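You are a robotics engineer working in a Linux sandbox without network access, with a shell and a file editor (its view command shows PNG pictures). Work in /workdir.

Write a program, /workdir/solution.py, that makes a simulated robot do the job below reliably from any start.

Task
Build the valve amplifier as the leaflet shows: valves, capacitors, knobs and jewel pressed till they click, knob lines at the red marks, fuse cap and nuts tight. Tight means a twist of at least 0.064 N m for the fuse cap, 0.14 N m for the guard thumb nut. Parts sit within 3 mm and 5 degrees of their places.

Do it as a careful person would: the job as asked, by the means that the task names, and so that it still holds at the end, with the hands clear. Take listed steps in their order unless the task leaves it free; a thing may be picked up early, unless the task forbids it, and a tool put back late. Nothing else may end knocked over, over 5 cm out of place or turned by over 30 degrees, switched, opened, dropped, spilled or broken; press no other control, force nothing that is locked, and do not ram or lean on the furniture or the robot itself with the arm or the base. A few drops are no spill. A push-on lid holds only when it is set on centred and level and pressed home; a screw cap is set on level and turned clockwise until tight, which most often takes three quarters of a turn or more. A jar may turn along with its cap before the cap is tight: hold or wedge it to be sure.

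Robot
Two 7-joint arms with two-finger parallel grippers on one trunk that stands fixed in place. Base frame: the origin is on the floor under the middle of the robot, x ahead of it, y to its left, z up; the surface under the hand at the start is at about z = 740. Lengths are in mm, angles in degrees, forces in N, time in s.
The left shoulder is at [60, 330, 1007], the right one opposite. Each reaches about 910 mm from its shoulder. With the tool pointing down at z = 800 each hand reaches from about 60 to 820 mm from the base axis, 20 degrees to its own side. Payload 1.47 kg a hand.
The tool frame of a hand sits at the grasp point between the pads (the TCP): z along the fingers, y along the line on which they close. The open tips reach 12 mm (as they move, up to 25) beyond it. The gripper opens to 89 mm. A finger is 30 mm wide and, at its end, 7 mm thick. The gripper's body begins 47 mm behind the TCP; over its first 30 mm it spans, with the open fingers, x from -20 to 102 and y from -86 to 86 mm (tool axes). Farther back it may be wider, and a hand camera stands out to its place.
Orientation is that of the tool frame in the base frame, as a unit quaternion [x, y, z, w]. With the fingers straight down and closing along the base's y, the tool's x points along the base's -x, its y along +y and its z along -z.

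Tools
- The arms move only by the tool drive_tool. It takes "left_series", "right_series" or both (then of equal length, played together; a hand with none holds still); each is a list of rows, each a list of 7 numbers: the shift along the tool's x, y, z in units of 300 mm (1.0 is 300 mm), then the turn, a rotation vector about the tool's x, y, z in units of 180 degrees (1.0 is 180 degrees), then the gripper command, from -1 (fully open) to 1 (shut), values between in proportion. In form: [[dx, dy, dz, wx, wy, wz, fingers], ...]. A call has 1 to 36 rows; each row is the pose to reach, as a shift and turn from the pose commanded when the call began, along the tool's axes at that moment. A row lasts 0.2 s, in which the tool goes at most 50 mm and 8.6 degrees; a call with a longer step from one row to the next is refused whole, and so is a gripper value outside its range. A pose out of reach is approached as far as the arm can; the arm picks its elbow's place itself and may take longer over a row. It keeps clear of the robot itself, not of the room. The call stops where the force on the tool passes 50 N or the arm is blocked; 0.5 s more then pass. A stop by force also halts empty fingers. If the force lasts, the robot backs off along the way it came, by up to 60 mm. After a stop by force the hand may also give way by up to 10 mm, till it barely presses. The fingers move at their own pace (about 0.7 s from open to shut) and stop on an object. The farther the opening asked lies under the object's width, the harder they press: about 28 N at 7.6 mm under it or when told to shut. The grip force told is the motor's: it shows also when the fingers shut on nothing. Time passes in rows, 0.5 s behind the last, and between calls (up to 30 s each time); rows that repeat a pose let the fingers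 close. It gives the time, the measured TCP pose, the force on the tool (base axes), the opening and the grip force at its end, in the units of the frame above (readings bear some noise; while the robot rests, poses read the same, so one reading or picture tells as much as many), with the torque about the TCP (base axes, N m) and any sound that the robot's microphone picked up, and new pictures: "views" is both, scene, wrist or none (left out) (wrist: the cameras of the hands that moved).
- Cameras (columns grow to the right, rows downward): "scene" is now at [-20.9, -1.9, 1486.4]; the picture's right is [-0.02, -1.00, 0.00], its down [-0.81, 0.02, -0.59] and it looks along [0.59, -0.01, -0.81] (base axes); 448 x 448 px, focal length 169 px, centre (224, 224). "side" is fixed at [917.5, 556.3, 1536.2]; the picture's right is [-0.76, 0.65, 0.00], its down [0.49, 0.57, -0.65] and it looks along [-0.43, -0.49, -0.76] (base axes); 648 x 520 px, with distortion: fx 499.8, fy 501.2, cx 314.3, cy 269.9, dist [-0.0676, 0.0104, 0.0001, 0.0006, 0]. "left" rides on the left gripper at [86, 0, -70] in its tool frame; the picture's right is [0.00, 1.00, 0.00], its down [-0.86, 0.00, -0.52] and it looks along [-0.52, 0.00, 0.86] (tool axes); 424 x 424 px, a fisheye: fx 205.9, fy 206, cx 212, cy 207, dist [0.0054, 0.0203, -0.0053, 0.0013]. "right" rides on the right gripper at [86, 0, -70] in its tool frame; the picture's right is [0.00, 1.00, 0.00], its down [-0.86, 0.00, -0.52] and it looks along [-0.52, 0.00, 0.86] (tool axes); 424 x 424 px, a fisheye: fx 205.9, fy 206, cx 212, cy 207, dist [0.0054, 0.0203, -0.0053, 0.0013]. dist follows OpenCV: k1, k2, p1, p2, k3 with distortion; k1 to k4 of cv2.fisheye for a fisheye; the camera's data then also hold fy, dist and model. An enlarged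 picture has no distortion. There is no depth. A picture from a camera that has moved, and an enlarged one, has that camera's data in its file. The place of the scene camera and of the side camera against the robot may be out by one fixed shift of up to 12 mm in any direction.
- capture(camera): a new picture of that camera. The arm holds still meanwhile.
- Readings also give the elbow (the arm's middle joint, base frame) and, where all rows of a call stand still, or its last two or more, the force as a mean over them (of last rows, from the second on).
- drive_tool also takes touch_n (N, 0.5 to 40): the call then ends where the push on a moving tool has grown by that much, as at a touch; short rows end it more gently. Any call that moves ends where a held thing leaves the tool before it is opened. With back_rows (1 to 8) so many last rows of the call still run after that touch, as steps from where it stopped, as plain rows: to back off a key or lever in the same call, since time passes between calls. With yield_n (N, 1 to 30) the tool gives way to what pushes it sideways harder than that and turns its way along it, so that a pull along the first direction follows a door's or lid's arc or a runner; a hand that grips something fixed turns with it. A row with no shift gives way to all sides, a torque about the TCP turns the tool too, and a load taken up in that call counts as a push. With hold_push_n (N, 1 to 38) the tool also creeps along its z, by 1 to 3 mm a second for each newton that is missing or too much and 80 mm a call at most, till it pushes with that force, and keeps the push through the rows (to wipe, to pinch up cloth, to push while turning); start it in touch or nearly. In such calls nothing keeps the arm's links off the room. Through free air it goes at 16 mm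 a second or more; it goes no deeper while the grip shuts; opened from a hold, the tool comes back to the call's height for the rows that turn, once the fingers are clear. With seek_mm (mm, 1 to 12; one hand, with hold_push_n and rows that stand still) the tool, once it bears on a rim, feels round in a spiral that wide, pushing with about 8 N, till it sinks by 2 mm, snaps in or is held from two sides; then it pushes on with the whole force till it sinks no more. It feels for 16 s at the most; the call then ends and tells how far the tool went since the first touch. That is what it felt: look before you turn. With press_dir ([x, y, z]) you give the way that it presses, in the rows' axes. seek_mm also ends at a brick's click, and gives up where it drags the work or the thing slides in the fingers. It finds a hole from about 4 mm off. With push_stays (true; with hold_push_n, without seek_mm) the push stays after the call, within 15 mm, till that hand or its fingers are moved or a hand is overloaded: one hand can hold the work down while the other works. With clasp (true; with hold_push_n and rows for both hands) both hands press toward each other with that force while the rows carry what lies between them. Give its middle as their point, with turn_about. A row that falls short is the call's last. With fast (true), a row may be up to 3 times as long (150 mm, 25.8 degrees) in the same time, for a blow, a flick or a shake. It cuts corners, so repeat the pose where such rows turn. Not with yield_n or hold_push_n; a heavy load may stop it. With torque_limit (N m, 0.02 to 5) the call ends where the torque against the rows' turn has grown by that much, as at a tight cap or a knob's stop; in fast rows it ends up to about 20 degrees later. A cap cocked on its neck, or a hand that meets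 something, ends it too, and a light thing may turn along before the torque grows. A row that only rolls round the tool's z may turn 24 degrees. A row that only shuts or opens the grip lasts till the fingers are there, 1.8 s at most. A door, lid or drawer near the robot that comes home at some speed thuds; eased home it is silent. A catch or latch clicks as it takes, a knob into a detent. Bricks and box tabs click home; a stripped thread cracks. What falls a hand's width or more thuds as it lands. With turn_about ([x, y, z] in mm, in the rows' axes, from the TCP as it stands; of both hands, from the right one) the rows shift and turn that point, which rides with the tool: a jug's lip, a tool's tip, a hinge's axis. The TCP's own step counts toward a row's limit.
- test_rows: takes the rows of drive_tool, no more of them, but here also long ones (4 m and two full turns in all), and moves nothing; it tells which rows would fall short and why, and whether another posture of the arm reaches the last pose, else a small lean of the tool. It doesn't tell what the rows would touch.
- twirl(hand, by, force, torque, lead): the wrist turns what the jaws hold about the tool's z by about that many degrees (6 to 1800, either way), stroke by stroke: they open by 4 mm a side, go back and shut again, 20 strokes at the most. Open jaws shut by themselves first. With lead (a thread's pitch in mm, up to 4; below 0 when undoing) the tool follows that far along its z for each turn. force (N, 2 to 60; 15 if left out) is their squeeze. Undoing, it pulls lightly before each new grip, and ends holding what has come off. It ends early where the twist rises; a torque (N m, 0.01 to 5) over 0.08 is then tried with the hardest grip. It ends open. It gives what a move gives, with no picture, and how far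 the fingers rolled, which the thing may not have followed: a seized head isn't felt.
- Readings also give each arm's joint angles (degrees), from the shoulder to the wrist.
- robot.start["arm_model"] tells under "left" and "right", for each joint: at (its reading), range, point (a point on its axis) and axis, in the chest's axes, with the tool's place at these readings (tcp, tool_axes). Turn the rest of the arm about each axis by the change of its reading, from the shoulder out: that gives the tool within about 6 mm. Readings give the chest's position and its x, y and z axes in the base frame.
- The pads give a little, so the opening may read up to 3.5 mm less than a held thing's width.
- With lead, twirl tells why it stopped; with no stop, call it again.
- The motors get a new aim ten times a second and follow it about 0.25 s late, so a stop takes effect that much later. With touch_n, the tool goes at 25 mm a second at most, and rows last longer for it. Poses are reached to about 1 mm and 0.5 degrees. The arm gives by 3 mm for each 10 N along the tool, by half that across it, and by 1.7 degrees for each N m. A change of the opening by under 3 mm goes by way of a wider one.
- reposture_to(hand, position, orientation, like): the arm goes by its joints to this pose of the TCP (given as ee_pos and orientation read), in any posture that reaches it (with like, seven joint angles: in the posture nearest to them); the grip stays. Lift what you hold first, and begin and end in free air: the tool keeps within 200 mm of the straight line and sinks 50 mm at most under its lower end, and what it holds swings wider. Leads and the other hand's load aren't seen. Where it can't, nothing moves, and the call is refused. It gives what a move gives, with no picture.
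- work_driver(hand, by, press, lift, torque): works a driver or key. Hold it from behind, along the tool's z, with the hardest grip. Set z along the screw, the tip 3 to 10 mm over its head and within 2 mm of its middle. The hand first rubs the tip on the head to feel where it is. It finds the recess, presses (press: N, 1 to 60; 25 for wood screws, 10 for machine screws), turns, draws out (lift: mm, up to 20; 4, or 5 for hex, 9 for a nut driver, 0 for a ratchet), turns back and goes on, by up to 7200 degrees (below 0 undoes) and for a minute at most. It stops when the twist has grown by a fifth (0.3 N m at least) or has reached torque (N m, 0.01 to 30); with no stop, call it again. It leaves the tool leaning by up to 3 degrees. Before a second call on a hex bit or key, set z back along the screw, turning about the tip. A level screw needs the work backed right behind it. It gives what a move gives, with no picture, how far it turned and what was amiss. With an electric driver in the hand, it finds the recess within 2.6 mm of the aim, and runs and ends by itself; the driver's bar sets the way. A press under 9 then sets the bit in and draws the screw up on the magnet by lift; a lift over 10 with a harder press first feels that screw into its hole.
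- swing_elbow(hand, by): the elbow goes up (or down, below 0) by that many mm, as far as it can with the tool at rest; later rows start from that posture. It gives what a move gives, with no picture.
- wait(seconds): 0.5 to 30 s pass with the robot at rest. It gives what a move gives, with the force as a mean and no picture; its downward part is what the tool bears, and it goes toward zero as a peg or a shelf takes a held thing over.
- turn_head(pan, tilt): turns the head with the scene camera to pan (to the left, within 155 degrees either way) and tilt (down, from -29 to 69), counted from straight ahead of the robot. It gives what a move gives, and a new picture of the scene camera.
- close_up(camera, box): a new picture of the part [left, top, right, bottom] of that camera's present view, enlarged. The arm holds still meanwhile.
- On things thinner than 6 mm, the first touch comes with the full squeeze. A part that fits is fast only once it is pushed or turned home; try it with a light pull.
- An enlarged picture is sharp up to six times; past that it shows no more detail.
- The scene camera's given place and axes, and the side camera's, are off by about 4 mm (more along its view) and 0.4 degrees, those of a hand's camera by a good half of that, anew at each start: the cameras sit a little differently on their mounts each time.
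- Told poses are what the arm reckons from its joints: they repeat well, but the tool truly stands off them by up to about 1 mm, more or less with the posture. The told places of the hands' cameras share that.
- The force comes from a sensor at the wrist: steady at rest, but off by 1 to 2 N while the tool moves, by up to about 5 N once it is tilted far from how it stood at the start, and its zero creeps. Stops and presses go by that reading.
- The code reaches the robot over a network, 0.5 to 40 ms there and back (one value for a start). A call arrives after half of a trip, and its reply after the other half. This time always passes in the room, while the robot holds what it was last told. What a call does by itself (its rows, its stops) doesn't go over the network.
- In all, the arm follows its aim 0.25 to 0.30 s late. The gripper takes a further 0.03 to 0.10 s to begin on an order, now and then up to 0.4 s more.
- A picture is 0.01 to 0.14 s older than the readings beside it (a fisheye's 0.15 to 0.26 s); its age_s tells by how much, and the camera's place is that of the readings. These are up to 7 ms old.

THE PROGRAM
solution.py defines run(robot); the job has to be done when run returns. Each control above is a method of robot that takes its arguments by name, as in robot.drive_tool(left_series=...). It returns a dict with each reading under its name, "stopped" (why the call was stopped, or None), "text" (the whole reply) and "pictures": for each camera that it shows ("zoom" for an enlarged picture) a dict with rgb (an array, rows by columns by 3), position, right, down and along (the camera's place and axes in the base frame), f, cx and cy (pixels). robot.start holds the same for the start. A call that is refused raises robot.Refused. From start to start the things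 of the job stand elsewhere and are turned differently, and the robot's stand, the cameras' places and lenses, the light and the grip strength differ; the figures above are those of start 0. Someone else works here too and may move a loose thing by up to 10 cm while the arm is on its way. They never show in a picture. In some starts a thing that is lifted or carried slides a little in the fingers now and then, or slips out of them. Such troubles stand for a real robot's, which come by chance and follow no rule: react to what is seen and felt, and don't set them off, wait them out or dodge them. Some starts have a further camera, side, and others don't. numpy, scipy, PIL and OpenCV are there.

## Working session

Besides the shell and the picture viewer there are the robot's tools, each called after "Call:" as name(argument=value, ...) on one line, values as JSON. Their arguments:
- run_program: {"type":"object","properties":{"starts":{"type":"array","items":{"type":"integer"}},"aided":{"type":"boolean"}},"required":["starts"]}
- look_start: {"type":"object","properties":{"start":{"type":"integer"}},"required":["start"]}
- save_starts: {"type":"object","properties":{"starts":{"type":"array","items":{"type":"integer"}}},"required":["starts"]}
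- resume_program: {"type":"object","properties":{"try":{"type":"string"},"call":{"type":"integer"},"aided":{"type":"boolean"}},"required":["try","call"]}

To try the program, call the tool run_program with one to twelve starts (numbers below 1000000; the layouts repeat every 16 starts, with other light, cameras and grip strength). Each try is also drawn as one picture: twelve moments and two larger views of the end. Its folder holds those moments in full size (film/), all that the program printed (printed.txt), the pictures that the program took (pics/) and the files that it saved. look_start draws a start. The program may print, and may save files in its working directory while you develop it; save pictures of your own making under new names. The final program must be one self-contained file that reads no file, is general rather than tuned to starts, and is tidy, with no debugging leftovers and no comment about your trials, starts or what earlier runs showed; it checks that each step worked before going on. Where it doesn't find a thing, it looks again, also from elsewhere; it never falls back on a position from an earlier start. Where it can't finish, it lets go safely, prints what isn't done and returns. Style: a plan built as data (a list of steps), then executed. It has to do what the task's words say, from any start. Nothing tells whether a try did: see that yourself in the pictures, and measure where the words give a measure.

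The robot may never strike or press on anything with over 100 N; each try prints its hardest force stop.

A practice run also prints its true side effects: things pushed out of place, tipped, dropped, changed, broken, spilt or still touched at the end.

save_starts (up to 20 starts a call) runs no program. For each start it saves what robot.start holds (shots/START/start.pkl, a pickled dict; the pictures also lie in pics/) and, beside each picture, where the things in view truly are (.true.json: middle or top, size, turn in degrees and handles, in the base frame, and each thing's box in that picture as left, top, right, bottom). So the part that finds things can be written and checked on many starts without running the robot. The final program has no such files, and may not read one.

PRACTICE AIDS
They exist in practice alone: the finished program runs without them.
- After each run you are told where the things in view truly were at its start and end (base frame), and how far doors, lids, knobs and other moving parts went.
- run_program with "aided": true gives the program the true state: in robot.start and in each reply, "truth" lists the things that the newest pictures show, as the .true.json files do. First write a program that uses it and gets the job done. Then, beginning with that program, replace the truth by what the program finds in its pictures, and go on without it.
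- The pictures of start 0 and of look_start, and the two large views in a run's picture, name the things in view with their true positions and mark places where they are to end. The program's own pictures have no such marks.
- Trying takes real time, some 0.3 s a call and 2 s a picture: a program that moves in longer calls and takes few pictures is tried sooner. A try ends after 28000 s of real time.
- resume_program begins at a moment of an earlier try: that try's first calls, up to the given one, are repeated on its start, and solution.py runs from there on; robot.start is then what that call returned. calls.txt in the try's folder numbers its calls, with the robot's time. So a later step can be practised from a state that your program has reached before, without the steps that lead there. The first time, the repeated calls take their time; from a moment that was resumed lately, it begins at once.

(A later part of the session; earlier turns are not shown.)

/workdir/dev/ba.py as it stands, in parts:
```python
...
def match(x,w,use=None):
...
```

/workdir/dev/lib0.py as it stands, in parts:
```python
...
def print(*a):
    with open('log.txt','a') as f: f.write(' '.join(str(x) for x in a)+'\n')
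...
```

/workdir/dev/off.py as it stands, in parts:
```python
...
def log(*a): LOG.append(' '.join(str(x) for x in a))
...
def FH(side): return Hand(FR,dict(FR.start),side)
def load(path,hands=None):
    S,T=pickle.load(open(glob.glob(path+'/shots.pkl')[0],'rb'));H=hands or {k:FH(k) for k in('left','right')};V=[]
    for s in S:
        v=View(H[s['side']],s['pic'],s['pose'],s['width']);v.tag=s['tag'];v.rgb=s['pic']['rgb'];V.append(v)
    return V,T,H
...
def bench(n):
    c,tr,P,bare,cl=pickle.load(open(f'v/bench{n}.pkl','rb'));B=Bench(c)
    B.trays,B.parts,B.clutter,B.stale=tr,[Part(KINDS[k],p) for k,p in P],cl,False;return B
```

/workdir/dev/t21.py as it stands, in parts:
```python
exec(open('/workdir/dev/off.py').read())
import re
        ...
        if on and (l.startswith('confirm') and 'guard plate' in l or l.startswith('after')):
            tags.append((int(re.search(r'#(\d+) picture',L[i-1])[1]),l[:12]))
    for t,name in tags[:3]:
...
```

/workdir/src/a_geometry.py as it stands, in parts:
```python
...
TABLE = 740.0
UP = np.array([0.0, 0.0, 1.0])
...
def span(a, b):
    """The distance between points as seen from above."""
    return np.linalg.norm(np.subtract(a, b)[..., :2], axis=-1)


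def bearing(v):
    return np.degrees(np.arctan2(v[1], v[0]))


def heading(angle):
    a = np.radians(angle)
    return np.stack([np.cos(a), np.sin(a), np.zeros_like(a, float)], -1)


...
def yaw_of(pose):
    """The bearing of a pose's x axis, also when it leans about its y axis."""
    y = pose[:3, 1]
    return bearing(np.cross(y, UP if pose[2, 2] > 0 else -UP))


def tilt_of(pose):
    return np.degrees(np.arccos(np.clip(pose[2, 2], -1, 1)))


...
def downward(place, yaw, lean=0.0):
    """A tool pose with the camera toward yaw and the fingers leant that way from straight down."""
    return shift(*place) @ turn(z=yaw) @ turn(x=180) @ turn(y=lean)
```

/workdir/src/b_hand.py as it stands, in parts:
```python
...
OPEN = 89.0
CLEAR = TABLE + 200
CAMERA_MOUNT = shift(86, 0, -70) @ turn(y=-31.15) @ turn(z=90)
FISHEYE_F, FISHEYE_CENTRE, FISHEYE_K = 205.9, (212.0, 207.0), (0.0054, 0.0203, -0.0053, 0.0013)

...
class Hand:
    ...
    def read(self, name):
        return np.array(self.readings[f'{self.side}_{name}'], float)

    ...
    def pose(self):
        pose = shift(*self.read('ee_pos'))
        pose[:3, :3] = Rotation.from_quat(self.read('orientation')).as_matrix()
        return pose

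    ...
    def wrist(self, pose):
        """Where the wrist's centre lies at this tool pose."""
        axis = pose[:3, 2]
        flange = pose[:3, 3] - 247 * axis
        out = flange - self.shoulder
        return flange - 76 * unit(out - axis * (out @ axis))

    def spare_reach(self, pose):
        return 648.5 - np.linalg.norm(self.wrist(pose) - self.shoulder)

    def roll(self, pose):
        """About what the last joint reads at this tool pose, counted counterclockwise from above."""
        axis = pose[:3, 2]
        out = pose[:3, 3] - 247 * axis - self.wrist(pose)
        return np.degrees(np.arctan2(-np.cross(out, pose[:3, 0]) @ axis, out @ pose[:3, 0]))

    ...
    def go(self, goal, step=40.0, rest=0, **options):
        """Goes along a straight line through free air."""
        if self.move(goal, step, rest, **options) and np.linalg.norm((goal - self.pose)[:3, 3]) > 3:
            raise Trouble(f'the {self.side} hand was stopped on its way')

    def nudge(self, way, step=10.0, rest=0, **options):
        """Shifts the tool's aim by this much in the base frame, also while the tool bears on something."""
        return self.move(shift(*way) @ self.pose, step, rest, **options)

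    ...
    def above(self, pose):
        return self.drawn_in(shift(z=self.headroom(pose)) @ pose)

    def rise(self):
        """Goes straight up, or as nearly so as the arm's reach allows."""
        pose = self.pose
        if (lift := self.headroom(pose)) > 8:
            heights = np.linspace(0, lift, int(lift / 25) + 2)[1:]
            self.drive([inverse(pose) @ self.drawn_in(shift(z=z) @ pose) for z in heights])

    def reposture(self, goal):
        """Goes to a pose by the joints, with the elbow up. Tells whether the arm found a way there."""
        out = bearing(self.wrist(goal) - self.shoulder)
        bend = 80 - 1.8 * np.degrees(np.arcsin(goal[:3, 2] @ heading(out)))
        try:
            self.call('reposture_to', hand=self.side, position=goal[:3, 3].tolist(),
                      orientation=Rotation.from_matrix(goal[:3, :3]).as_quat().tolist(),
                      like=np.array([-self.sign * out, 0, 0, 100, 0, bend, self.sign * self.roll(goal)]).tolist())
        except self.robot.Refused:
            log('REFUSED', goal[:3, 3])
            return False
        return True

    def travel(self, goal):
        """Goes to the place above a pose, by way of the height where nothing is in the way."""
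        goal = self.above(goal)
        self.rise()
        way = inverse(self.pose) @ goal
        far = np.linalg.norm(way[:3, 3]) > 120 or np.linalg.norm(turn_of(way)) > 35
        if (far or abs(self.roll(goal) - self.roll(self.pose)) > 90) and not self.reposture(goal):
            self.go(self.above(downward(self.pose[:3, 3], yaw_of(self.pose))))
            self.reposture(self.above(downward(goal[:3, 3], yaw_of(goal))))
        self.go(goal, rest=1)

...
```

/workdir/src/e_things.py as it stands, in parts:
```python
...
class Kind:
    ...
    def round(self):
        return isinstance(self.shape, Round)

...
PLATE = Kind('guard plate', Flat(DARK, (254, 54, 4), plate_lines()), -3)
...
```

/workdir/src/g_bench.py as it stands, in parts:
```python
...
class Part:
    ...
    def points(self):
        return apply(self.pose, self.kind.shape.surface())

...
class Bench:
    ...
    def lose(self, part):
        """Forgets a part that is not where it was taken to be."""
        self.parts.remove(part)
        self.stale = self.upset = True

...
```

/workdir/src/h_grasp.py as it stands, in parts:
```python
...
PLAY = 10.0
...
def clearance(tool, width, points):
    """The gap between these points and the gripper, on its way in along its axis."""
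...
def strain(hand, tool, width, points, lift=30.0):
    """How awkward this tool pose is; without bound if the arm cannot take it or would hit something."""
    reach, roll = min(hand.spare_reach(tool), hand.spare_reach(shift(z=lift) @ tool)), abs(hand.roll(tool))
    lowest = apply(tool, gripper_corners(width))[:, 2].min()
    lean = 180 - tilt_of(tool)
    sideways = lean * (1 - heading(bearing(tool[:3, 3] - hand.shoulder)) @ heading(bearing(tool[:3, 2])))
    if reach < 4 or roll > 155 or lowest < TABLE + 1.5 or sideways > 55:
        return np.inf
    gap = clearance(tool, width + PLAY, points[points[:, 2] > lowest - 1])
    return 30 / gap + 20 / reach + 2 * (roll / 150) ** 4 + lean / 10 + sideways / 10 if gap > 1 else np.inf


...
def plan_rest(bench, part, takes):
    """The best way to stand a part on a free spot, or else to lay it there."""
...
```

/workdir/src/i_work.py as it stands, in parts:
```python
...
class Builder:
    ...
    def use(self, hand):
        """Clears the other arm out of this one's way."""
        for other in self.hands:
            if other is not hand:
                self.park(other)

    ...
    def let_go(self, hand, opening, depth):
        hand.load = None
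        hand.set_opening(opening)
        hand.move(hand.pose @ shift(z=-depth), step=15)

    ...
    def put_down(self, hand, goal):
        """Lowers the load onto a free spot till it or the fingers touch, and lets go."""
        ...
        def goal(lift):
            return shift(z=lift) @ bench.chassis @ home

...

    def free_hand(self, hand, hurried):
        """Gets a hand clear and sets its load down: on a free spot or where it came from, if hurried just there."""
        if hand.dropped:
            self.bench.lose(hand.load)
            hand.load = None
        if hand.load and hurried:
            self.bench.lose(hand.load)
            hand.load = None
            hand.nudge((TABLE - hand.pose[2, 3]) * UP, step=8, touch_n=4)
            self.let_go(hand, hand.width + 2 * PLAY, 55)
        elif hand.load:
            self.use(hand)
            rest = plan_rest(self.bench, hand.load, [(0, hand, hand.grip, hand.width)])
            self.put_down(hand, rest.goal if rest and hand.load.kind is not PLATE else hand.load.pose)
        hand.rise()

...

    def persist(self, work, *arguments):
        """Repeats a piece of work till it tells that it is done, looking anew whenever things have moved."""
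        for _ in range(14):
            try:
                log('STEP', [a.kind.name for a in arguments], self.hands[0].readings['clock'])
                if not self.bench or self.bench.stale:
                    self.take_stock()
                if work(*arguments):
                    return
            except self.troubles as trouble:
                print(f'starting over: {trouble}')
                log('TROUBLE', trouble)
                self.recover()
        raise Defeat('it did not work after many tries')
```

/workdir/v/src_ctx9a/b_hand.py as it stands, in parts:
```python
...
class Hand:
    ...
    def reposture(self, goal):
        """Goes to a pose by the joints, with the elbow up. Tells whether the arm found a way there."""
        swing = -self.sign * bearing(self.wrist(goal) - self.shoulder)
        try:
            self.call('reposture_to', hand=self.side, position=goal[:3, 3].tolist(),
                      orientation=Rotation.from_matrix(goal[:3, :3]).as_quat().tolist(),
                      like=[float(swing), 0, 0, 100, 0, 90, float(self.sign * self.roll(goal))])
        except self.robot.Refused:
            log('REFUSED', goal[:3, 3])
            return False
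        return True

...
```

```bash
cd /workdir && grep -v picture runs/034_start44/log.txt | grep -A62 "transfer large valve right False 14.7" | cut -c1-190; echo; grep -v picture runs/034_start45/log.txt | grep -B8 -A62 "transfer jewel right False 24.7" | cut -c1-170
```

```text
transfer large valve right False 14.7 lean 30 60 [ 381. -102.  740.]
   #810 1136.0 r drive 7  p[ 477.9 -149.5  809.6] F[ 0.  -0.3  0.3] M[ 0.01 -0.01  0.01] w37.9 q=[-18  63  33  64] 
confirm last large valve [0.04 0.05 0.01] -0.2 support 0.4
   #812 1136.9 r drive 1  p[ 477.8 -149.4  809.6] F[-0.1 -0.2  0.3] M[ 0.   -0.02  0.  ] w37.9 q=[-18  63  33  64] 
   #813 1139.5 r drive 10 {'touch_n': 8} p[ 479.9 -129.1  774.1] F[-0.1  0.   0.4] M[-0.02 -0.01  0.  ] w37.9 q=[-15  72  31  58] 
   #814 1140.7 r drive 2  p[ 480.  -129.   774.2] F[0.  0.  0.5] M[ 0.03 -0.01  0.  ] w26.4 q=[-15  72  31  58] 
   #815 1142.0 r drive 4  p[ 480.5 -129.5  798.4] F[ 0.1 -0.1 -0.1] M[-0.02  0.02  0.01] w26.4 q=[-16  66  32  63] 
   #816 1144.2 r drive 8  p[ 480.4 -130.1  974.8] F[-0.2 -0.6  0. ] M[ 0.04 -0.03 -0.01] w26.4 q=[-17  32  47  97] 
REFUSED [ 363.98 -114.01  993.97]
   #817 1145.5 r drive 4  p[ 480.8 -130.5  997.8] F[-0.3 -0.4  0.2] M[ 0.02 -0.04 -0.01] w26.4 q=[ -8   0  68 127] 
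   #818 1148.8 r repos   p[ 363.7 -114.   997.1] F[-0.4 -0.1 -0.2] M[ 0.03 -0.05  0.  ] w26.4 q=[ 1  0 68  0] 
   #819 1151.5 r drive 10  p[ 364.2 -114.   993.7] F[-0.9 -0.8 -0.7] M[ 0.08 -0.1   0.04] w26.4 q=[  3  25 -19 -18] 
   #820 1152.2 r drive 6  p[ 364.1 -114.   990.7] F[-1.  -0.6 -0.6] M[ 0.06 -0.1   0.  ] w26.4 q=[  2  25 -20 -17] 
   #821 1153.0 r drive 36 {'touch_n': 3} p[ 364.3 -114.   991. ] F[-1.  -0.8 -0.6] M[ 0.08 -0.11  0.03] w26.4 q=[  2  25 -20 -18] 
   #822 1154.4 r drive 34 {'touch_n': 3} p[ 364.2 -114.   990.9] F[-0.9 -0.8 -0.7] M[ 0.09 -0.1   0.03] w26.4 q=[  2  25 -20 -18] 
TROUBLE the large valve does not get down to its spot
   #823 1155.6 r drive 2  p[ 363.8 -114.1  993.7] F[-0.9 -0.7 -0.8] M[ 0.08 -0.11  0.02] w26.4 q=[  3  25 -20 -18] 
   #824 1156.4 r drive 6  p[ 363.8 -114.1  993.5] F[-0.9 -0.7 -0.6] M[ 0.06 -0.1   0.03] w26.4 q=[  3  25 -20 -17] 
   #825 1157.2 r drive 36 {'touch_n': 3} p[ 363.8 -114.1  993.6] F[-1.  -0.6 -0.6] M[ 0.06 -0.1   0.  ] w26.4 q=[  3  25 -20 -18] 
   #826 1158.5 r drive 34 {'touch_n': 3} p[ 363.9 -114.2  992.2] F[-0.9 -0.8 -0.8] M[ 0.08 -0.12  0.03] w26.4 q=[  2  25 -20 -17] 
   #827 1159.8 r drive 2  p[ 364.  -114.   994.3] F[-0.7 -0.4 -0.8] M[ 0.06 -0.1   0.  ] w26.4 q=[  2  25 -19 -18] 
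   #828 1160.5 r drive 6  p[ 364.2 -114.   991.9] F[-0.9 -0.7 -0.4] M[ 0.05 -0.07  0.02] w26.4 q=[  1  24 -20 -18] 
   #829 1161.3 r drive 36 {'touch_n': 3} p[ 364.1 -114.2  991.2] F[-0.8 -0.6 -0.6] M[ 0.06 -0.09  0.01] w26.4 q=[  1  24 -20 -18] 
   #830 1162.7 r drive 34 {'touch_n': 3} p[ 364.1 -114.2  991.3] F[-0.7 -0.7 -0.6] M[ 0.06 -0.08  0.04] w26.4 q=[  1  24 -20 -18] 
   #831 1163.4 r drive 32 {'touch_n': 4} p[ 364.1 -114.2  991.3] F[-0.8 -0.8 -0.6] M[ 0.07 -0.09  0.04] w26.4 q=[  1  24 -20 -18] 
   #832 1164.8 r drive 2  p[ 364.1 -114.2  991.3] F[-0.8 -0.6 -0.3] M[ 0.07 -0.1   0.02] w46.0 q=[  1  24 -20 -18]  heard: thud
   #833 1165.5 r drive 4  p[ 364.1 -114.2  991.3] F[-0.9 -0.6 -0.1] M[ 0.06 -0.09  0.01] w46.0 q=[  1  24 -20 -18]  heard: thud
STEP ['large valve'] 1165.5
SURVEY 833
STATE 1833 call 833 wall 1253
   #834 1168.2 r repos   p[ 340.  -450.7 1053.6] F[-0.4  0.1 -0.1] M[-0.01 -0.07 -0.01] w46.0 q=[  0   6  71 -28] 
   #835 1169.8 r drive 2  p[ 340.2 -449.5 1053.5] F[-0.5  0.   0.1] M[ 0.   -0.06 -0.01] w0.0 q=[  0   6  71 -29] 
   #840 1171.5 r repos   p[ 340.3 -249.  1053.4] F[-0.4  0.   0.1] M[ 0.   -0.06  0.  ] w0.0 q=[ 0 -4 72 20] 
   #841 1172.5 r drive 2  p[ 340.4 -250.3 1053.3] F[-0.5  0.  -0.1] M[ 0.   -0.07  0.  ] w0.0 q=[ 0 -4 72 20] 
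   #846 1174.4 r repos   p[ 340.4  -50.2 1053.5] F[-0.5  0.   0. ] M[ 0.   -0.08 -0.01] w0.0 q=[-19 -18  70  60] 
   #847 1175.3 r drive 2  p[ 340.1  -49.5 1053.5] F[-0.4  0.   0.3] M[ 0.01 -0.05 -0.01] w0.0 q=[-19 -18  70  60] 
   #852 1177.1 r repos   p[ 525.8  -50.4 1053.3] F[-0.8  0.4  0.4] M[-0.05 -0.11 -0.01] w0.0 q=[-4 -7 65 36] 
   #853 1178.0 r drive 2  p[ 525.5  -49.2 1054.3] F[-0.6  0.   0.1] M[ 0.01 -0.09  0.  ] w0.0 q=[-4 -7 65 36] 
   #856 1179.3 r repos   p[ 525.2 -250.7 1053.6] F[-0.5 -0.2  0. ] M[ 0.02 -0.07  0.01] w0.0 q=[ 0 -2 61 12] 
   #857 1180.3 r drive 2  p[ 525.3 -248.8 1053.6] F[-0.5  0.   0.2] M[-0.01 -0.06 -0.01] w0.0 q=[ 0 -3 61 12] 
   #860 1181.8 r repos   p[ 525.5 -450.6 1053.6] F[-0.4  0.2  0.1] M[-0.03 -0.06 -0.01] w0.0 q=[  2   4  62 -18] 
   #861 1182.8 r drive 2  p[ 525.7 -449.7 1053.6] F[-0.5  0.1  0.3] M[-0.01 -0.07  0.  ] w0.0 q=[  2   4  62 -18] 
   #864 1184.1 r repos   p[ 708.  -449.4 1041.5] F[-0.9  0.1  0. ] M[-0.01 -0.13 -0.01] w0.0 q=[  3   4  51 -14] 
   #865 1185.0 r drive 2  p[ 708.2 -450.7 1042.2] F[-0.9 -0.1 -0.1] M[ 0.02 -0.14  0.01] w0.0 q=[  3   5  50 -14] 
   #868 1187.2 r repos   p[ 708.5 -250.8 1042. ] F[-0.7  0.  -0.1] M[ 0.   -0.12  0.  ] w0.0 q=[ 2 -5 50 10] 
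   #869 1188.9 r drive 2  p[ 707.4 -249.3 1042.4] F[-0.9 -0.1  0.1] M[ 0.02 -0.12  0.01] w0.0 q=[ 2 -5 50 11] 
   #872 1190.1 r repos   p[ 708.1  -50.1 1041.6] F[-1.   0.1  0.3] M[ 0.   -0.12  0.  ] w0.0 q=[  0 -12  59  30] 
   #873 1191.1 r drive 2  p[ 708.3  -49.6 1041.8] F[-0.9 -0.3 -0.1] M[ 0.04 -0.14  0.01] w0.0 q=[  0 -12  59  30] 
   #876 1194.0 r repos   p[ 300.7 -559.8 1080. ] F[-0.6  0.   0.5] M[-0.01 -0.09  0.  ] w0.0 q=[-1  0 83 -3] 
   #877 1195.0 r drive 2  p[ 300.2 -560.2 1080. ] F[-0.4  0.   0.4] M[ 0.   -0.06  0.  ] w0.0 q=[-1  0 83 -4] 
   #878 1196.8 l repos   p[ 340.9  550.1 1053.5] F[ 0.6 -0.5  0.5] M[0.06 0.13 0.02] w0.0 q=[ 18  20  72 -56] 
   #879 1197.8 l drive 2  p[ 339.7  550.1 1053.4] F[ 0.8 -0.6 -0.2] M[0.06 0.14 0.03] w0.0 q=[ 17  20  71 -56] 
   #884 1199.8 l repos   p[ 340.3  349.7 1053.5] F[ 0.8 -0.6  0. ] M[0.06 0.14 0.02] w0.0 q=[ 0  1 73 -5] 
   #885 1200.7 l drive 2  p[ 340.4  349.9 1053.5] F[ 0.7 -0.6 -0.3] M[0.05 0.12 0.02] w0.0 q=[ 0  1 73 -5] 
   #890 1202.6 l repos   p[ 340.8  149.9 1053.8] F[ 0.2 -0.7  0.3] M[0.07 0.06 0.02] w0.0 q=[ -8 -13  71  45] 
   #891 1203.6 l drive 2  p[ 339.6  150.1 1053.4] F[ 0.8 -0.6  0. ] M[0.06 0.13 0.02] w0.0 q=[ -8 -13  71  45] 
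   #896 1205.8 l repos   p[ 524.9  150.  1054.4] F[ 1.  -0.5  0.2] M[0.04 0.16 0.02] w0.0 q=[ 0 -5 63 25] 
   #897 1207.6 l drive 2  p[ 525.6  150.3 1053.1] F[ 0.9 -0.5  0.4] M[0.04 0.17 0.02] w0.0 q=[ 0 -5 63 25] 
   #900 1209.0 l repos   p[ 525.2  350.7 1054.3] F[ 0.7 -0.4  0.1] M[0.04 0.12 0.03] w0.0 q=[-1  1 61 -3] 
   #901 1209.9 l drive 2  p[ 526.3  349.8 1052.8] F[ 0.8 -0.6  0.1] M[0.06 0.14 0.03] w0.0 q=[ 0  0 61 -3] 
   #904 1211.4 l repos   p[ 524.8  550.3 1053.8] F[ 0.6 -0.4 -0.2] M[0.04 0.11 0.03] w0.0 q=[ -2   6  64 -30] 
   #905 1212.3 l drive 2  p[ 525.7  549.4 1053.8] F[ 0.9 -0.6  0.3] M[0.05 0.16 0.01] w0.0 q=[ -2   6  64 -30] 
   #908 1213.7 l repos   p[ 708.4  549.8 1041.9] F[ 1.2 -1.  -0.4] M[0.11 0.16 0.07] w0.0 q=[  1   9  55 -25] 

   #2912 3407.7 r repos   p[ 487.7 -317.4  965. ] F[ 0.   1.  -0.7] M[-0.16 -0.05 -0.03] w26.0 q=[  2   0  62 132] 
   #2913 3408.6 r drive 2  p[ 487.9 -317.7  965.2] F[-0.1  1.  -0.8] M[-0.17 -0.1  -0.03] w26.0 q=[  1   1  62 132] 
   #2915 3414.5 r repos   p[ 484.9 -278.4  965.1] F[-0.1  1.3 -0.5] M[-0.2  -0.09 -0.03] w26.0 q=[ -10   -2   62 -131] 
   #2916 3415.5 r drive 2  p[ 484.9 -278.4  965.2] F[-0.3  1.4 -0.5] M[-0.21 -0.11 -0.03] w26.0 q=[ -10   -2   62 -131] 
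attitudes 0.75+0.00@90 0.50+0.00@0 0.49-0.17@180 0.75+0.00@90 0.75+0.00@90 0.71+0.00@86 0.57-0.03@82 0.58-0.01@82 0.53-0.03@99
confirm jewel [ 0.01 -0.04 -0.  ] support 0.75 [ 512.56 -293.88  748.15]
   #2918 3420.6 r repos   p[ 489.6 -304.   966.3] F[1.  1.  1.9] M[-0.19  0.25 -0.12] w26.0 q=[-51 -63 -38  20] 
   #2919 3421.5 r drive 2  p[ 489.2 -303.1  966.8] F[1.1 1.4 2. ] M[-0.21  0.26 -0.14] w26.0 q=[-52 -65 -39  22] 
transfer jewel right False 24.7 lean 60 30 [ 450. -147.  740.]
   #2920 3423.4 r drive 7  p[ 473.3 -311.8  778.6] F[1.2 1.7 1.9] M[-0.23  0.25 -0.19] w26.0 q=[-28 -36 -89   5] 
confirm last jewel [0.02 0.3  0.02] 0.8 support 0.49
   #2922 3424.2 r drive 1  p[ 472.8 -311.   779.9] F[0.7 1.1 1.9] M[-0.19  0.21 -0.13] w26.0 q=[-27 -38 -88   4] 
   #2923 3425.9 r drive 6 {'touch_n': 8} p[ 489.7 -304.2  769. ] F[0.9 1.  2. ] M[-0.19  0.23 -0.1 ] w26.0 q=[-24 -35 -86   5] 
   #2924 3427.1 r drive 2  p[ 489.7 -304.1  769. ] F[1.  1.1 1.9] M[-0.19  0.24 -0.12] w15.6 q=[-24 -35 -86   5] 
   #2925 3428.4 r drive 4  p[ 489.9 -304.1  794.3] F[1.1 1.3 2.1] M[-0.23  0.26 -0.12] w15.6 q=[-27 -38 -83   6] 
   #2926 3430.4 r drive 7  p[ 489.3 -303.7  968.9] F[0.9 1.5 2.2] M[-0.23  0.27 -0.15] w15.6 q=[-40 -67 -41  26] 
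REFUSED [ 438.11 -164.11  969.85]
   #2927 3432.9 r drive 8  p[ 489.9 -303.4  976.5] F[0.3 1.2 0.1] M[-0.18 -0.03 -0.04] w15.6 q=[ -19 -173  -72  153] 
REFUSED [ 438.11 -164.11  976.23]
   #2928 3435.5 r drive 22  p[ 466.2 -244.8  971.1] F[ 0.5  1.5 -0.2] M[-0.22  0.    0.  ] w15.6 q=[ -88 -118  -95  175] 
   #2929 3436.2 r drive 12  p[ 464.8 -245.3  969.2] F[ 0.1  1.4 -0.3] M[-0.2  -0.05 -0.03] w15.6 q=[ -88 -118  -94  176] 
   #2930 3437.2 r drive 36 {'touch_n': 3} p[ 462.9 -243.9  963. ] F[ 0.2  1.4 -0.1] M[-0.22 -0.05 -0.02] w15.6 q=[ -90 -116  -95  176] 
   #2931 3444.7 r drive 35 {'touch_n': 3} p[ 463.  -244.3  928.6] F[ 0.3  1.4 -0.1] M[-0.22 -0.02 -0.01] w15.6 q=[ -86 -115  -90  174] 
TROUBLE the jewel does not get down to its spot
   #2932 3445.8 r drive 2  p[ 462.3 -244.5  967.3] F[ 0.3  1.7 -0.2] M[-0.25 -0.02 -0.03] w15.6 q=[ -90 -116  -95  176] 
REFUSED [ 429.24 -145.26  969.85]
   #2933 3446.6 r drive 3  p[ 461.5 -246.   966.9] F[0.1 1.5 0.3] M[-0.23 -0.04 -0.03] w15.6 q=[ -93 -116  -95  175] 
REFUSED [ 429.24 -145.26  976.23]
   #2934 3447.4 r drive 21  p[ 460.3 -245.6  966. ] F[0.1 1.4 0. ] M[-0.22 -0.04 -0.03] w15.6 q=[ -93 -116  -94  176] 
   #2935 3448.1 r drive 19  p[ 459.1 -245.8  965.1] F[0.5 1.6 0. ] M[-0.25  0.01 -0.02] w15.6 q=[ -93 -116  -94  176] 
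   #2936 3448.8 r drive 36 {'touch_n': 3} p[ 457.7 -246.1  960.7] F[-0.1  1.7  0.2] M[-0.29 -0.08 -0.04] w15.6 q=[ -95 -114  -95  175] 
   #2937 3456.4 r drive 35 {'touch_n': 3} p[ 457.3 -246.2  926.6] F[0.2 1.2 0.1] M[-0.21 -0.03 -0.03] w15.6 q=[ -90 -114  -88  174] 
   #2938 3457.5 r drive 2  p[ 456.7 -247.3  965.2] F[0.  1.5 0. ] M[-0.23 -0.05 -0.04] w15.6 q=[ -95 -114  -95  175] 
REFUSED [ 429.24 -145.26  969.85]
   #2939 3458.3 r drive 3  p[ 455.5 -247.4  965.2] F[0.5 1.  0.1] M[-0.17  0.01 -0.03] w15.6 q=[ -96 -115  -94  176] 
REFUSED [ 429.24 -145.26  976.23]
   #2940 3459.1 r drive 20  p[ 455.5 -247.7  963.8] F[ 0.4  1.4 -0.3] M[-0.21 -0.01 -0.02] w15.6 q=[ -96 -114  -95  175] 
   #2941 3459.8 r drive 19  p[ 454.2 -248.   963. ] F[ 0.3  1.4 -0.2] M[-0.22 -0.03 -0.04] w15.6 q=[ -97 -114  -94  176] 
   #2942 3460.5 r drive 36 {'touch_n': 3} p[ 453.3 -248.4  960.7] F[0.2 1.1 0.3] M[-0.19 -0.03 -0.03] w15.6 q=[ -97 -113  -95  175] 
   #2943 3467.9 r drive 34 {'touch_n': 3} p[ 453.7 -247.9  926.9] F[ 0.   1.3 -0.1] M[-0.19 -0.06 -0.05] w15.6 q=[ -92 -112  -89  174] 
   #2944 3474.9 r drive 24 {'touch_n': 4} p[ 454.  -248.2  773.9] F[0.2 1.1 0.9] M[-0.24  0.   -0.02] w15.6 q=[-74 -98 -75 162] stopped in row 21 (right hand): the force 
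   #2945 3476.2 r drive 2  p[ 454.  -248.2  773.9] F[ 0.2  1.5 -0.1] M[-0.22 -0.03 -0.03] w35.6 q=[-74 -98 -75 162] 
   #2946 3477.6 r drive 4  p[ 451.7 -263.3  826.2] F[ 0.   1.6 -0.3] M[-0.24 -0.05 -0.02] w35.6 q=[ -80 -104  -78  164] 
   #2947 3479.3 r drive 6  p[ 451.7 -262.6  971.3] F[-0.1  1.3  0. ] M[-0.2  -0.06 -0.06] w35.6 q=[ -97 -116  -93  175] 
STEP ['jewel'] 3479.3
SURVEY 2947
STATE 3947 call 2947 wall 3367
   #2948 3486.5 r repos   p[ 340.2 -450.2 1053.5] F[0.  0.9 0. ] M[-0.14 -0.06 -0.07] w35.6 q=[  1   6  71 -29] 
   #2949 3487.4 r drive 2  p[ 341.3 -449.8 1053.3] F[ 0.2  1.  -0.2] M[-0.15 -0.04 -0.07] w0.0 q=[  1   6  71 -29] 
   #2954 3489.2 r repos   p[ 339.8 -249.6 1053.9] F[-0.2  1.2 -0.3] M[-0.19 -0.09 -0.07] w0.0 q=[ 0 -4 72 20] 
   #2955 3490.2 r drive 2  p[ 340.8 -250.3 1053.8] F[0.5 1.3 0. ] M[-0.2   0.   -0.08] w0.0 q=[ 0 -4 72 20] 
   #2960 3492.2 r repos   p[ 340.8  -49.5 1054.2] F[0.2 1.5 0. ] M[-0.23 -0.03 -0.07] w0.0 q=[-18 -18  70  60] 
   #2961 3493.1 r drive 2  p[ 340.1  -50.8 1053. ] F[0.  1.2 0.1] M[-0.18 -0.05 -0.08] w0.0 q=[-18 -18  70  60] 
   #2966 3495.5 r repos   p[ 524.6  -50.1 1053.5] F[0.3 1.5 0.2] M[-0.23 -0.01 -0.07] w0.0 q=[-10  -6  65  36] 
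   #2967 3497.2 r drive 2  p[ 526.4  -49.8 1053.8] F[0.3 1.  0.1] M[-0.16 -0.02 -0.06] w0.0 q=[-10  -6  65  36] 
   #2970 3499.4 r repos   p[ 525.7 -250.  1053.7] F[-0.2  1.3 -0.3] M[-0.2  -0.1  -0.07] w0.0 q=[ 0 -2 62 12] 
   #2971 3501.1 r drive 2  p[ 525.5 -250.2 1053.4] F[ 0.   1.2 -0.4] M[-0.19 -0.07 -0.08] w0.0 q=[ 0 -2 61 12] 
   #2974 3503.2 r repos   p[ 526.3 -448.7 1053.6] F[0.3 1.5 0.1] M[-0.21 -0.01 -0.08] w0.0 q=[  2   4  62 -17] 
   #2975 3504.9 r drive 2  p[ 524.6 -451.4 1053.6] F[ 0.3  1.4 -0.1] M[-0.21 -0.03 -0.08] w0.0 q=[  2   4  61 -18] 
   #2978 3506.3 r repos   p[ 708.6 -449.  1041.4] F[0.1 1.2 0.2] M[-0.16 -0.02 -0.08] w0.0 q=[  3   4  51 -13] 
   #2979 3507.2 r drive 2  p[ 707.7 -451.2 1043. ] F[0.6 0.9 1.4] M[-0.12  0.07 -0.08] w0.0 q=[  4   5  50 -14] 
   #2982 3508.6 r repos   p[ 708.1 -249.6 1042. ] F[0.1 1.  0.5] M[-0.14  0.   -0.1 ] w0.0 q=[ 1 -4 50 10] 
   #2983 3509.6 r drive 2  p[ 708.1 -250.1 1042.1] F[0.3 1.  0.6] M[-0.15  0.01 -0.1 ] w0.0 q=[ 1 -4 50 10] 
   #2986 3510.8 r repos   p[ 709.   -50.2 1042.1] F[0.5 1.2 0.5] M[-0.17  0.02 -0.12] w0.0 q=[  2 -13  60  32] 
   #2987 3511.7 r drive 2  p[ 707.2  -49.7 1041.6] F[0.3 1.4 0.6] M[-0.21  0.02 -0.13] w0.0 q=[  3 -13  59  31] 
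   #2990 3514.6 r repos   p[ 300.9 -559.7 1080.2] F[ 0.1  1.2 -0.7] M[-0.2  -0.04 -0.03] w0.0 q=[-1  0 83 -3] 
   #2991 3516.3 r drive 2  p[ 299.1 -560.3 1080.1] F[-0.3  1.3 -0.6] M[-0.21 -0.1  -0.04] w0.0 q=[-1  0 83 -4] 
   #2992 3518.1 l repos   p[ 340.4  550.3 1053.9] F[0.  0.3 0.6] M[-0.06  0.    0.  ] w0.0 q=[ 18  20  72 -56] 
   #2993 3519.0 l drive 2  p[ 340.1  550.  1053.1] F[0.  0.5 0.5] M[-0.09  0.   -0.01] w0.0 q=[ 17  20  71 -56] 
   #2998 3521.0 l repos   p[ 339.8  349.9 1053.5] F[-0.2  0.4  0.4] M[-0.08 -0.02 -0.01] w0.0 q=[ 0  1 73 -5] 
   #2999 3522.0 l drive 2  p[ 340.5  350.1 1053.6] F[0.  0.5 0.4] M[-0.1   0.01 -0.01] w0.0 q=[ 0  1 73 -5] 
```

```bash
cd /workdir && awk '/^DROP sleeve/{p=1} p&&/^(DROP|TROUBLE|TRUTH|found|cands|transfer|RECOVERED|DEFEAT|REFUSED|drag|Trace|attit|confirm|STEP|SURVEY)/{print}' runs/034_start32/log.txt | cut -c1-220 | head -70; grep -h attitudes runs/034_*/log.txt | cut -c1-200 | head -50
```

```text
DROP sleeve [404.12  44.21 939.34] [-0. -0. -0.] over deck
TROUBLE the sleeve slipped out of the fingers
STEP ['sleeve'] 949.6
SURVEY 693
cands sleeve 0.36 0.52[429 132 790]90 0.52[429 132 789]90 0.52[418 -40 788]90 0.48[465 110 797]90
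found sleeve 0.52 [428.82 132.19 789.59] lying 90
TRUTH {'[620. 260. 788.]': 0, '[451.  86. 796.]': 90}
confirm sleeve [ 0.39 -0.11 -0.01] support 0.62 [620.44 260.39 745.95]
transfer sleeve left True 4.7 lean 0 0 [397.38  35.62 789.  ]
confirm last sleeve [-0.28  0.02  0.02] 0.0 support 0.57
RECOVERED sleeve
STEP ['sleeve'] 1095.1
TROUBLE the sleeve is out of reach
STEP ['sleeve'] 1097.0
SURVEY 820
cands sleeve 0.36 0.51[460  80 803]90 0.51[460  80 803]90 0.50[459  78 803]90 0.50[459  78 803]90
found sleeve 0.51 [460.07  80.23 802.95] lying 90
TRUTH {'[397.  36. 831.]': 0, '[451.  86. 796.]': 90}
TROUBLE the sleeve is out of reach
STEP ['sleeve'] 1156.3
SURVEY 908
cands sleeve 0.36 0.47[386  -5 797]90 0.45[460  80 803]90 0.44[460  80 803]90 0.44[460  80 804]90
found sleeve 0.47 [385.95  -4.67 796.96] lying 90
TRUTH {'[397.  36. 831.]': 0, '[451.  86. 796.]': 90}
attitudes 0.27+0.00@96 0.08+0.00@0 0.13+0.00@90 0.13+0.00@90 0.21+0.00@90 0.27+0.00@96 0.19+0.00@91 0.19+0.00@90
confirm sleeve [ 0.08  0.04 -0.01] support 0.37 [387.41  39.29 792.91]
TROUBLE the sleeve is out of reach
STEP ['sleeve'] 1293.0
SURVEY 1007
cands sleeve 0.36 0.52[417 -40 788]90 0.48[464 111 797]90 0.43[429 132 790]91 0.42[429 132 790]91
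found sleeve 0.52 [417.38 -39.85 788.14] lying 90
TRUTH {'[397.  36. 831.]': 0, '[451.  86. 796.]': 90}
TROUBLE the sleeve is out of reach
DEFEAT sleeve many tries
STEP ['guard plate'] 1348.5
SURVEY 1093
TRUTH {'[700. 285. 757.]': 0}
confirm guard plate [-0.11 -0.53  0.04] support 0.8 [699.51 284.9  755.55]
transfer guard plate left True 3.6 lean 0 0 [509.01  28.71 874.  ]
confirm last guard plate [0.16 0.41 0.09] 0.0 support 0.79
STEP ['thumb nut'] 1492.0
confirm thumb nut [0.49 0.22 0.01] support 0.71 [451.9  350.56 740.51]
transfer thumb nut left True 4.2 lean 0 0 [396.99  35.86 878.  ]
confirm last thumb nut [ 0.06 -0.21  0.  ] -0.0 support 0.74
STEP ['thumb nut'] 1536.9
confirm thumb nut [ 0.14 -0.62  0.  ] support 0.7 [529.83 360.78 746.14]
transfer thumb nut left True 4.5 lean 0 0 [620.99  21.4  878.  ]
confirm last thumb nut [-0.01  0.24  0.02] 0.0 support 0.76
attitudes 0.87+0.00@0 0.87+0.00@0 0.90-0.20@180 0.27+0.05@90 0.29+0.14@90 0.28-0.08@90 0.25+0.08@90 0.28+0.08@90 0.30-0.03@90
attitudes 0.27+0.00@96 0.08+0.00@0 0.13+0.00@90 0.13+0.00@90 0.21+0.00@90 0.27+0.00@96 0.19+0.00@91 0.19+0.00@90
attitudes 0.55+0.00@90 0.15+0.00@0 0.55+0.00@90 0.55+0.00@90 0.51+0.00@89 0.15+0.00@90 0.14+0.00@90 0.19+0.00@90
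attitudes 0.60+0.00@90 0.16+0.00@0 0.60+0.00@90 0.14+0.00@90 0.11+0.00@90 0.10+0.00@90 0.60+0.00@90 0.60+0.00@90
attitudes 0.82+0.00@0 0.81+0.00@0 0.14+0.00@90 0.18+0.00@90 0.16+0.00@90 0.15+0.00@90 0.13+0.00@90 0.16+0.00@90
attitudes 0.73+0.00@0 0.73+0.00@0 0.15+0.00@90 0.14+0.00@90 0.19+0.00@90 0.17+0.00@90 0.16+0.00@90 0.14+0.00@90
attitudes 0.69+0.00@90 0.36+0.00@0 0.37-0.08@180 0.69+0.00@90 0.27+0.00@90 0.36+0.00@90 0.39+0.00@90 0.25+0.00@90 0.69+0.00@90
attitudes 0.66+0.00@0 0.67+0.00@0 0.71-0.19@180 0.30+0.06@90 0.24+0.07@90 0.24+0.00@90 0.27+0.03@90 0.28+0.00@90 0.26+0.01@90
attitudes 0.67+0.00@0 0.68+0.00@0 0.75-0.18@180 0.28+0.04@98 0.35-0.01@98 0.35+0.01@90 0.35+0.01@90 0.40+0.00@90 0.36+0.00@84
attitudes 0.71+0.06@0 0.73+0.05@0 0.43-0.20@180 0.30-0.01@90 0.30-0.09@90 0.33+0.04@114 0.42-0.04@122 0.37-0.00@121 0.28-0.07@90
attitudes 0.76+0.00@0 0.75+0.00@0 0.08+0.00@90 0.12+0.00@90 0.12+0.00@90 0.11+0.00@90 0.10+0.00@90 0.12+0.00@90
attitudes 0.74+0.00@0 0.74+0.00@0 0.14+0.00@90 0.08+0.00@90 0.13+0.00@90 0.14+0.00@90 0.11+0.00@90 0.09+0.00@90
attitudes 0.78+0.00@0 0.78+0.00@0 0.75-0.20@180 0.33+0.03@90 0.38-0.07@90 0.41-0.06@90 0.33+0.01@90 0.38+0.00@90 0.39+0.00@90
attitudes 0.66+0.00@0 0.66+0.00@0 0.24+0.00@90 0.21+0.00@90 0.22+0.00@90 0.25+0.00@90 0.20+0.00@90 0.27+0.00@90
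attitudes 0.76+0.06@0 0.76+0.06@0 0.31-0.19@180 0.24+0.08@90 0.30+0.18@90 0.24-0.09@85 0.26+0.06@90 0.26+0.13@90 0.30-0.06@90
attitudes 0.55+0.04@90 0.07-0.09@0 0.09-0.07@180 0.54+0.05@90 0.03-0.10@90 0.13-0.03@90 0.13-0.11@90 0.54+0.05@90 0.54+0.04@90
attitudes 0.71-0.17@0 0.71-0.17@0 0.33-0.20@180 0.08-0.15@90 0.13-0.18@90 0.11-0.19@90 0.06-0.07@90 0.10-0.15@90 0.07-0.12@90
attitudes 0.74+0.00@0 0.73+0.00@0 0.15+0.00@90 0.16+0.00@90 0.16+0.00@90 0.15+0.00@90 0.14+0.00@90 0.12+0.00@90
attitudes 0.56+0.00@90 0.25+0.00@0 0.12+0.00@90 0.20+0.00@96 0.52+0.00@90 0.52+0.00@90 0.50+0.00@90 0.12+0.00@90
attitudes 0.08+0.00@0 0.08+0.00@0 0.10+0.00@90 0.07+0.00@90 0.08+0.00@90 0.20+0.00@90 0.09+0.00@90 0.09+0.00@90
attitudes 0.16+0.00@90 0.09+0.00@0 0.16+0.00@90 0.06+0.00@90 0.08+0.00@90 0.09+0.00@90 0.18+0.00@90 0.16+0.00@90
attitudes 0.21+0.00@90 0.06+0.00@0 0.15+0.00@87 0.09+0.00@98 0.06+0.00@90 0.08+0.00@90 0.08+0.00@90 0.10+0.00@90
attitudes 0.14+0.00@90 0.09+0.00@0 0.17+0.00@90 0.12+0.00@90 0.12+0.00@90 0.13+0.00@90 0.12+0.00@90 0.12+0.00@90
attitudes 0.49+0.00@0 0.49+0.00@0 0.21+0.00@90 0.17+0.00@90 0.19+0.00@90 0.17+0.00@90 0.13+0.00@90 0.12+0.00@90
attitudes 0.67+0.00@0 0.67+0.00@0 0.20+0.00@83 0.26+0.00@90 0.18+0.00@90 0.19+0.00@90 0.20+0.00@90 0.20+0.00@90
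attitudes 0.22-0.06@88 0.25+0.00@0 0.25-0.06@180 0.23-0.06@88 0.24-0.00@90 0.23+0.00@90 0.28+0.00@92 0.18+0.00@90 0.24-0.03@90
attitudes 0.26+0.00@0 0.26+0.00@0 0.28-0.08@180 0.27-0.05@85 0.30+0.00@93 0.30+0.00@95 0.30+0.00@92 0.29+0.10@94 0.25-0.12@90
attitudes 0.26+0.00@0 0.27+0.00@0 0.28-0.07@180 0.19+0.00@90 0.21+0.00@90 0.17+0.00@90 0.19+0.04@90 0.15+0.14@90 0.12+0.10@90
attitudes 0.29+0.00@90 0.17+0.00@0 0.16-0.16@180 0.29+0.00@90 0.11-0.20@90 0.09-0.08@90 0.23+0.04@90 0.11-0.17@90 0.09+0.00@90
attitudes 0.73+0.03@90 0.46+0.00@0 0.47-0.13@180 0.73+0.02@90 0.72+0.01@90 0.21-0.04@90 0.40+0.00@82 0.41-0.07@98 0.63+0.00@88
attitudes 0.72+0.00@0 0.72+0.00@0 0.70+0.54@180 0.35-0.00@90 0.36+0.00@90 0.36+0.00@90 0.35-0.06@90 0.36-0.04@90 0.38-0.03@90
attitudes 0.78+0.37@90 0.51+0.00@0 0.49-0.19@180 0.34+0.00@94 0.77+0.38@90 0.78+0.40@90 0.73+0.44@91 0.45+0.00@82 0.42+0.00@90
attitudes 0.65+0.00@90 0.43+0.00@0 0.43-0.20@180 0.64+0.00@90 0.65+0.00@90 0.61+0.00@88 0.42-0.04@87 0.55-0.00@90 0.47+0.05@95
attitudes 0.83+0.00@0 0.82+0.00@0 0.77-0.20@180 0.39+0.00@90 0.41+0.00@90 0.39+0.00@90 0.34+0.04@90 0.43-0.07@90 0.35+0.05@90
attitudes 0.65+0.00@0 0.65+0.00@0 0.25+0.00@90 0.23+0.00@90 0.14+0.00@90 0.17+0.00@90 0.20+0.00@90 0.20+0.00@90
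attitudes 0.50-0.07@136 0.79+0.08@0 0.33-0.20@180 0.32-0.12@90 0.28+0.07@90 0.28-0.15@98 0.26-0.15@96 0.25+0.01@90 0.30-0.07@90
attitudes 0.63+0.00@90 0.36+0.00@0 0.37-0.14@180 0.40+0.00@87 0.42+0.00@90 0.40+0.00@87 0.63+0.00@90 0.63+0.00@90 0.62+0.00@90
attitudes 0.25+0.00@0 0.25+0.00@0 0.26-0.11@180 0.29+0.05@90 0.29+0.00@94 0.30+0.00@95 0.29+0.00@92 0.29+0.07@93 0.27-0.12@90
attitudes 0.41+0.00@0 0.41+0.00@0 0.39-0.20@180 0.27+0.03@90 0.28-0.06@90 0.33+0.00@90 0.20-0.09@90 0.30+0.00@90 0.31-0.12@90
attitudes 0.37+0.00@0 0.37+0.00@0 0.35-0.20@180 0.25+0.01@90 0.27-0.11@90 0.32-0.03@90 0.21-0.12@90 0.28+0.00@90 0.31-0.10@90
attitudes 0.08+0.00@90 0.08+0.00@0 0.08-0.15@180 0.09+0.00@90 0.10+0.00@90 0.08+0.00@90 0.14+0.00@90 0.08+0.00@90 0.09+0.00@90
attitudes 0.75+0.00@90 0.50+0.00@0 0.49-0.17@180 0.75+0.00@90 0.75+0.00@90 0.71+0.00@86 0.57-0.03@82 0.58-0.01@82 0.53-0.03@99
attitudes 0.86+0.00@0 0.86+0.00@0 0.84-0.18@180 0.38+0.03@90 0.41+0.00@90 0.39+0.00@81 0.39+0.00@90 0.39+0.00@90 0.39-0.00@90
```

```bash
cd /workdir && python3 - <<'E'
def sub(f,a,b,n=1):
    s=open(f).read();assert s.count(a)==n,(f,a,s.count(a));open(f,'w').write(s.replace(a,b))
f='src/b_hand.py'
sub(f,'''CLEAR = TABLE + 200
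''','''CLEAR = TABLE + 200
UPPER_ARM, FOREARM = 297.5, 351.0
''')
sub(f,"return 648.5 - np.linalg.norm","return UPPER_ARM + FOREARM - np.linalg.norm")
sub(f,'''    def roll(self, pose):''','''    def bend(self, pose):
        """About what the last joint but one reads at this tool pose, with the elbow up."""
        out = self.wrist(pose) - self.shoulder
        far = np.linalg.norm(out)
        fold = np.arccos(np.clip((FOREARM ** 2 + far ** 2 - UPPER_ARM ** 2) / (2 * FOREARM * far), -1, 1))
        lean = np.arctan2(pose[:3, 2] @ heading(bearing(out)), -pose[2, 2])
        return 77 + np.degrees(np.arcsin(out[2] / far) - fold - lean)

    def roll(self, pose):''')
sub(f,'''        out = bearing(self.wrist(goal) - self.shoulder)
        bend = 80 - 1.8 * np.degrees(np.arcsin(goal[:3, 2] @ heading(out)))
''','''        swing = -self.sign * bearing(self.wrist(goal) - self.shoulder)
''')
sub(f,"like=np.array([-self.sign * out, 0, 0, 100, 0, bend, self.sign * self.roll(goal)]).tolist())","like=np.array([swing, 0, 0, 100, 0, self.bend(goal), self.sign * self.roll(goal)]).tolist())")
sub(f,'''        except self.robot.Refused:
            log('REFUSED', goal[:3, 3])
''','''        except self.robot.Refused:
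            log('REFUSED', goal[:3, 3], traceback.format_exc().splitlines()[-1])
''')
sub(f,'''            self.go(self.above(downward(self.pose[:3, 3], yaw_of(self.pose))))
            self.reposture(self.above(downward(goal[:3, 3], yaw_of(goal))))
''','''            for end in self.pose, goal:
                self.reposture(self.above(downward(end[:3, 3], yaw_of(end))))
            self.reposture(goal)
''')
f='src/h_grasp.py'
sub(f,'''    if reach < 4 or roll > 155 or lowest < TABLE + 1.5 or sideways > 55:
        return np.inf
    gap = clearance(tool, width + PLAY, points[points[:, 2] > lowest - 1])
    return 30 / gap + 20 / reach + 2 * (roll / 150) ** 4 + lean / 10 + sideways / 10 if gap > 1 else np.inf
''','''    cramp = max(230 - span(hand.wrist(tool), hand.shoulder), 0)
    if reach < 4 or roll > 155 or lowest < TABLE + 1.5 or sideways > 55 or cramp > 80 or hand.bend(tool) < -82:
        return np.inf
    gap = clearance(tool, width + PLAY, points[points[:, 2] > lowest - 1])
    return 30 / gap + 20 / reach + 2 * (roll / 150) ** 4 + (lean + sideways + cramp) / 10 if gap > 1 else np.inf
''')
f='src/i_work.py'
s=open(f).read();a=s.index("    def free_hand(");b=s.index("    def persist(")
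s=s[:a]+'''    def free_hand(self, hand, attempt):
        """Gets a hand clear and sets its load down: on a free spot, else where it came from, else just there."""
        if hand.dropped:
            self.bench.lose(hand.load)
            hand.load = None
        if hand.load and attempt > 1:
            self.bench.lose(hand.load)
            hand.load = None
            hand.nudge((TABLE - hand.pose[2, 3]) * UP, step=8, touch_n=4)
            self.let_go(hand, hand.width + 2 * PLAY, 55)
        elif hand.load:
            self.use(hand)
            rest = plan_rest(self.bench, hand.load, [(0, hand, hand.grip, hand.width)])
            self.put_down(hand, rest.goal if rest and not attempt and hand.load.kind is not PLATE else hand.load.pose)
        hand.rise()

    def recover(self):
        for hand, attempt in product(self.hands, range(4)):
            with suppress(*self.troubles):
                self.free_hand(hand, attempt)

'''+s[b:];open(f,'w').write(s)
E
cat > dev/t32.py <<'E'
# bend model against the logged joints
exec(open('/workdir/dev/off.py').read())
import re
for d in sorted(glob.glob('runs/034_*'))[-2:]:
    L=open(d+'/log.txt').read().split('\n');rows=[]
    for i,l in enumerate(L):
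        m=re.match(r'   #(\d+) picture',l)
        if m and 'q=' in L[i-1]:
            s=pickle.load(open(f'{d}/shots/{int(m[1]):04d}.pkl','rb'));h=FH(s['side']);q=np.array(re.search(r'q=\[([^\]]*)\]',L[i-1])[1].split(),int)
            lean=180-tilt_of(s['pose'])
            if lean>27: print(round(lean),q,round(h.bend(s['pose'])),round(h.sign*h.roll(s['pose'])),round(span(h.wrist(s['pose']),h.shoulder)))
E
python3 dev/t32.py; cat dev/t3.py | head -30; grep -l "plan_transfer" dev/*.py
```

```text
40 [ 37  59  18 -43] 8 -1 195
40 [  92  151   15 -133] -41 0 172
31 [-7 -4 50 18] 50 17 621
30 [-11   0  30  19] 29 19 615
40 [-25 -32  13  47] 10 23 406
40 [-48 -42 -16  71] -17 30 384
40 [  2  53  31 100] 18 138 226
40 [ -3 104  24  43] -20 119 205
30 [-24  32  46  97] 42 121 333
30 [-18  63  33  64] 14 108 323
60 [  54  -13  -23 -146] -25 -158 237
40 [  1  12  10 -15] 9 -6 445
50 [ -2 -10 -35   6] -35 -9 390
60 [-21  30 -41  10] -44 62 403
60 [-51  26 -39 -27] -36 0 209
60 [-40  -4 -82  36] -81 -10 191
40 [ 38  58  17 -42] 8 0 198
40 [  94  150   16 -128] -41 2 173
30 [-2  4 49 -6] 49 -4 622
30 [ 1  1 26 -4] 25 -3 590
60 [-74 -12  -8 -45] -17 -54 226
60 [-111  -15  -26  -68] -46 -82 213
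60 [-54 -70 -41  26] -25 -45 192
60 [-28 -36 -89   5] -67 -92 188
exec(open('dev/off.py').read())
ims=[]
for n,kind,c in ((18,LARGE_VALVE,(756,-321,746)),(30,SMALL_VALVE,(648,-309,746))):
    V,T,H=load(f'runs/01[12]_start{n}');fit(CHASSIS,search_flat(CHASSIS,V,0)[0],V,(9,9,0,0,0,3),(12,9,9,6,6,4,3,2,2),hands=list(H.values()))
    sh=kind.shape;c=np.array(c,float);V=[v for v in V if v.shows(v.project(c[None]+40*UP))[0]]
    F={v: slopes(v.toned(sh.tone), 1.8 * v.f / (v.camera[2, 3] - TABLE)) for v in V}
    S=np.array([(x,y,0) for x in range(-6,13,3) for y in range(-9,7,3)],float)
    print(agreement(sh,shift(*c),S,V,F).reshape(7,6))
    so=standing_out(sh.tone,V,sh.size[2]-sh.size[0]/2+3,sh.size[0]/2+3);print([round(so[cell_of(c+s)],2) for s in S[::5]])
    for v in V[:4]:
        u=tuple(v.project(c+30*UP));f=F[v];ims.append(cv2.resize(cv2.getRectSubPix(np.uint8(np.dstack([f[...,0]*127+128,f[...,1]*127+128,v.rgb[...,0]])),(100,100),u),None,fx=3,fy=3))
mont(ims,'v/a.png',4)
dev/m_flip.py
dev/t14.py
dev/t6.py
```

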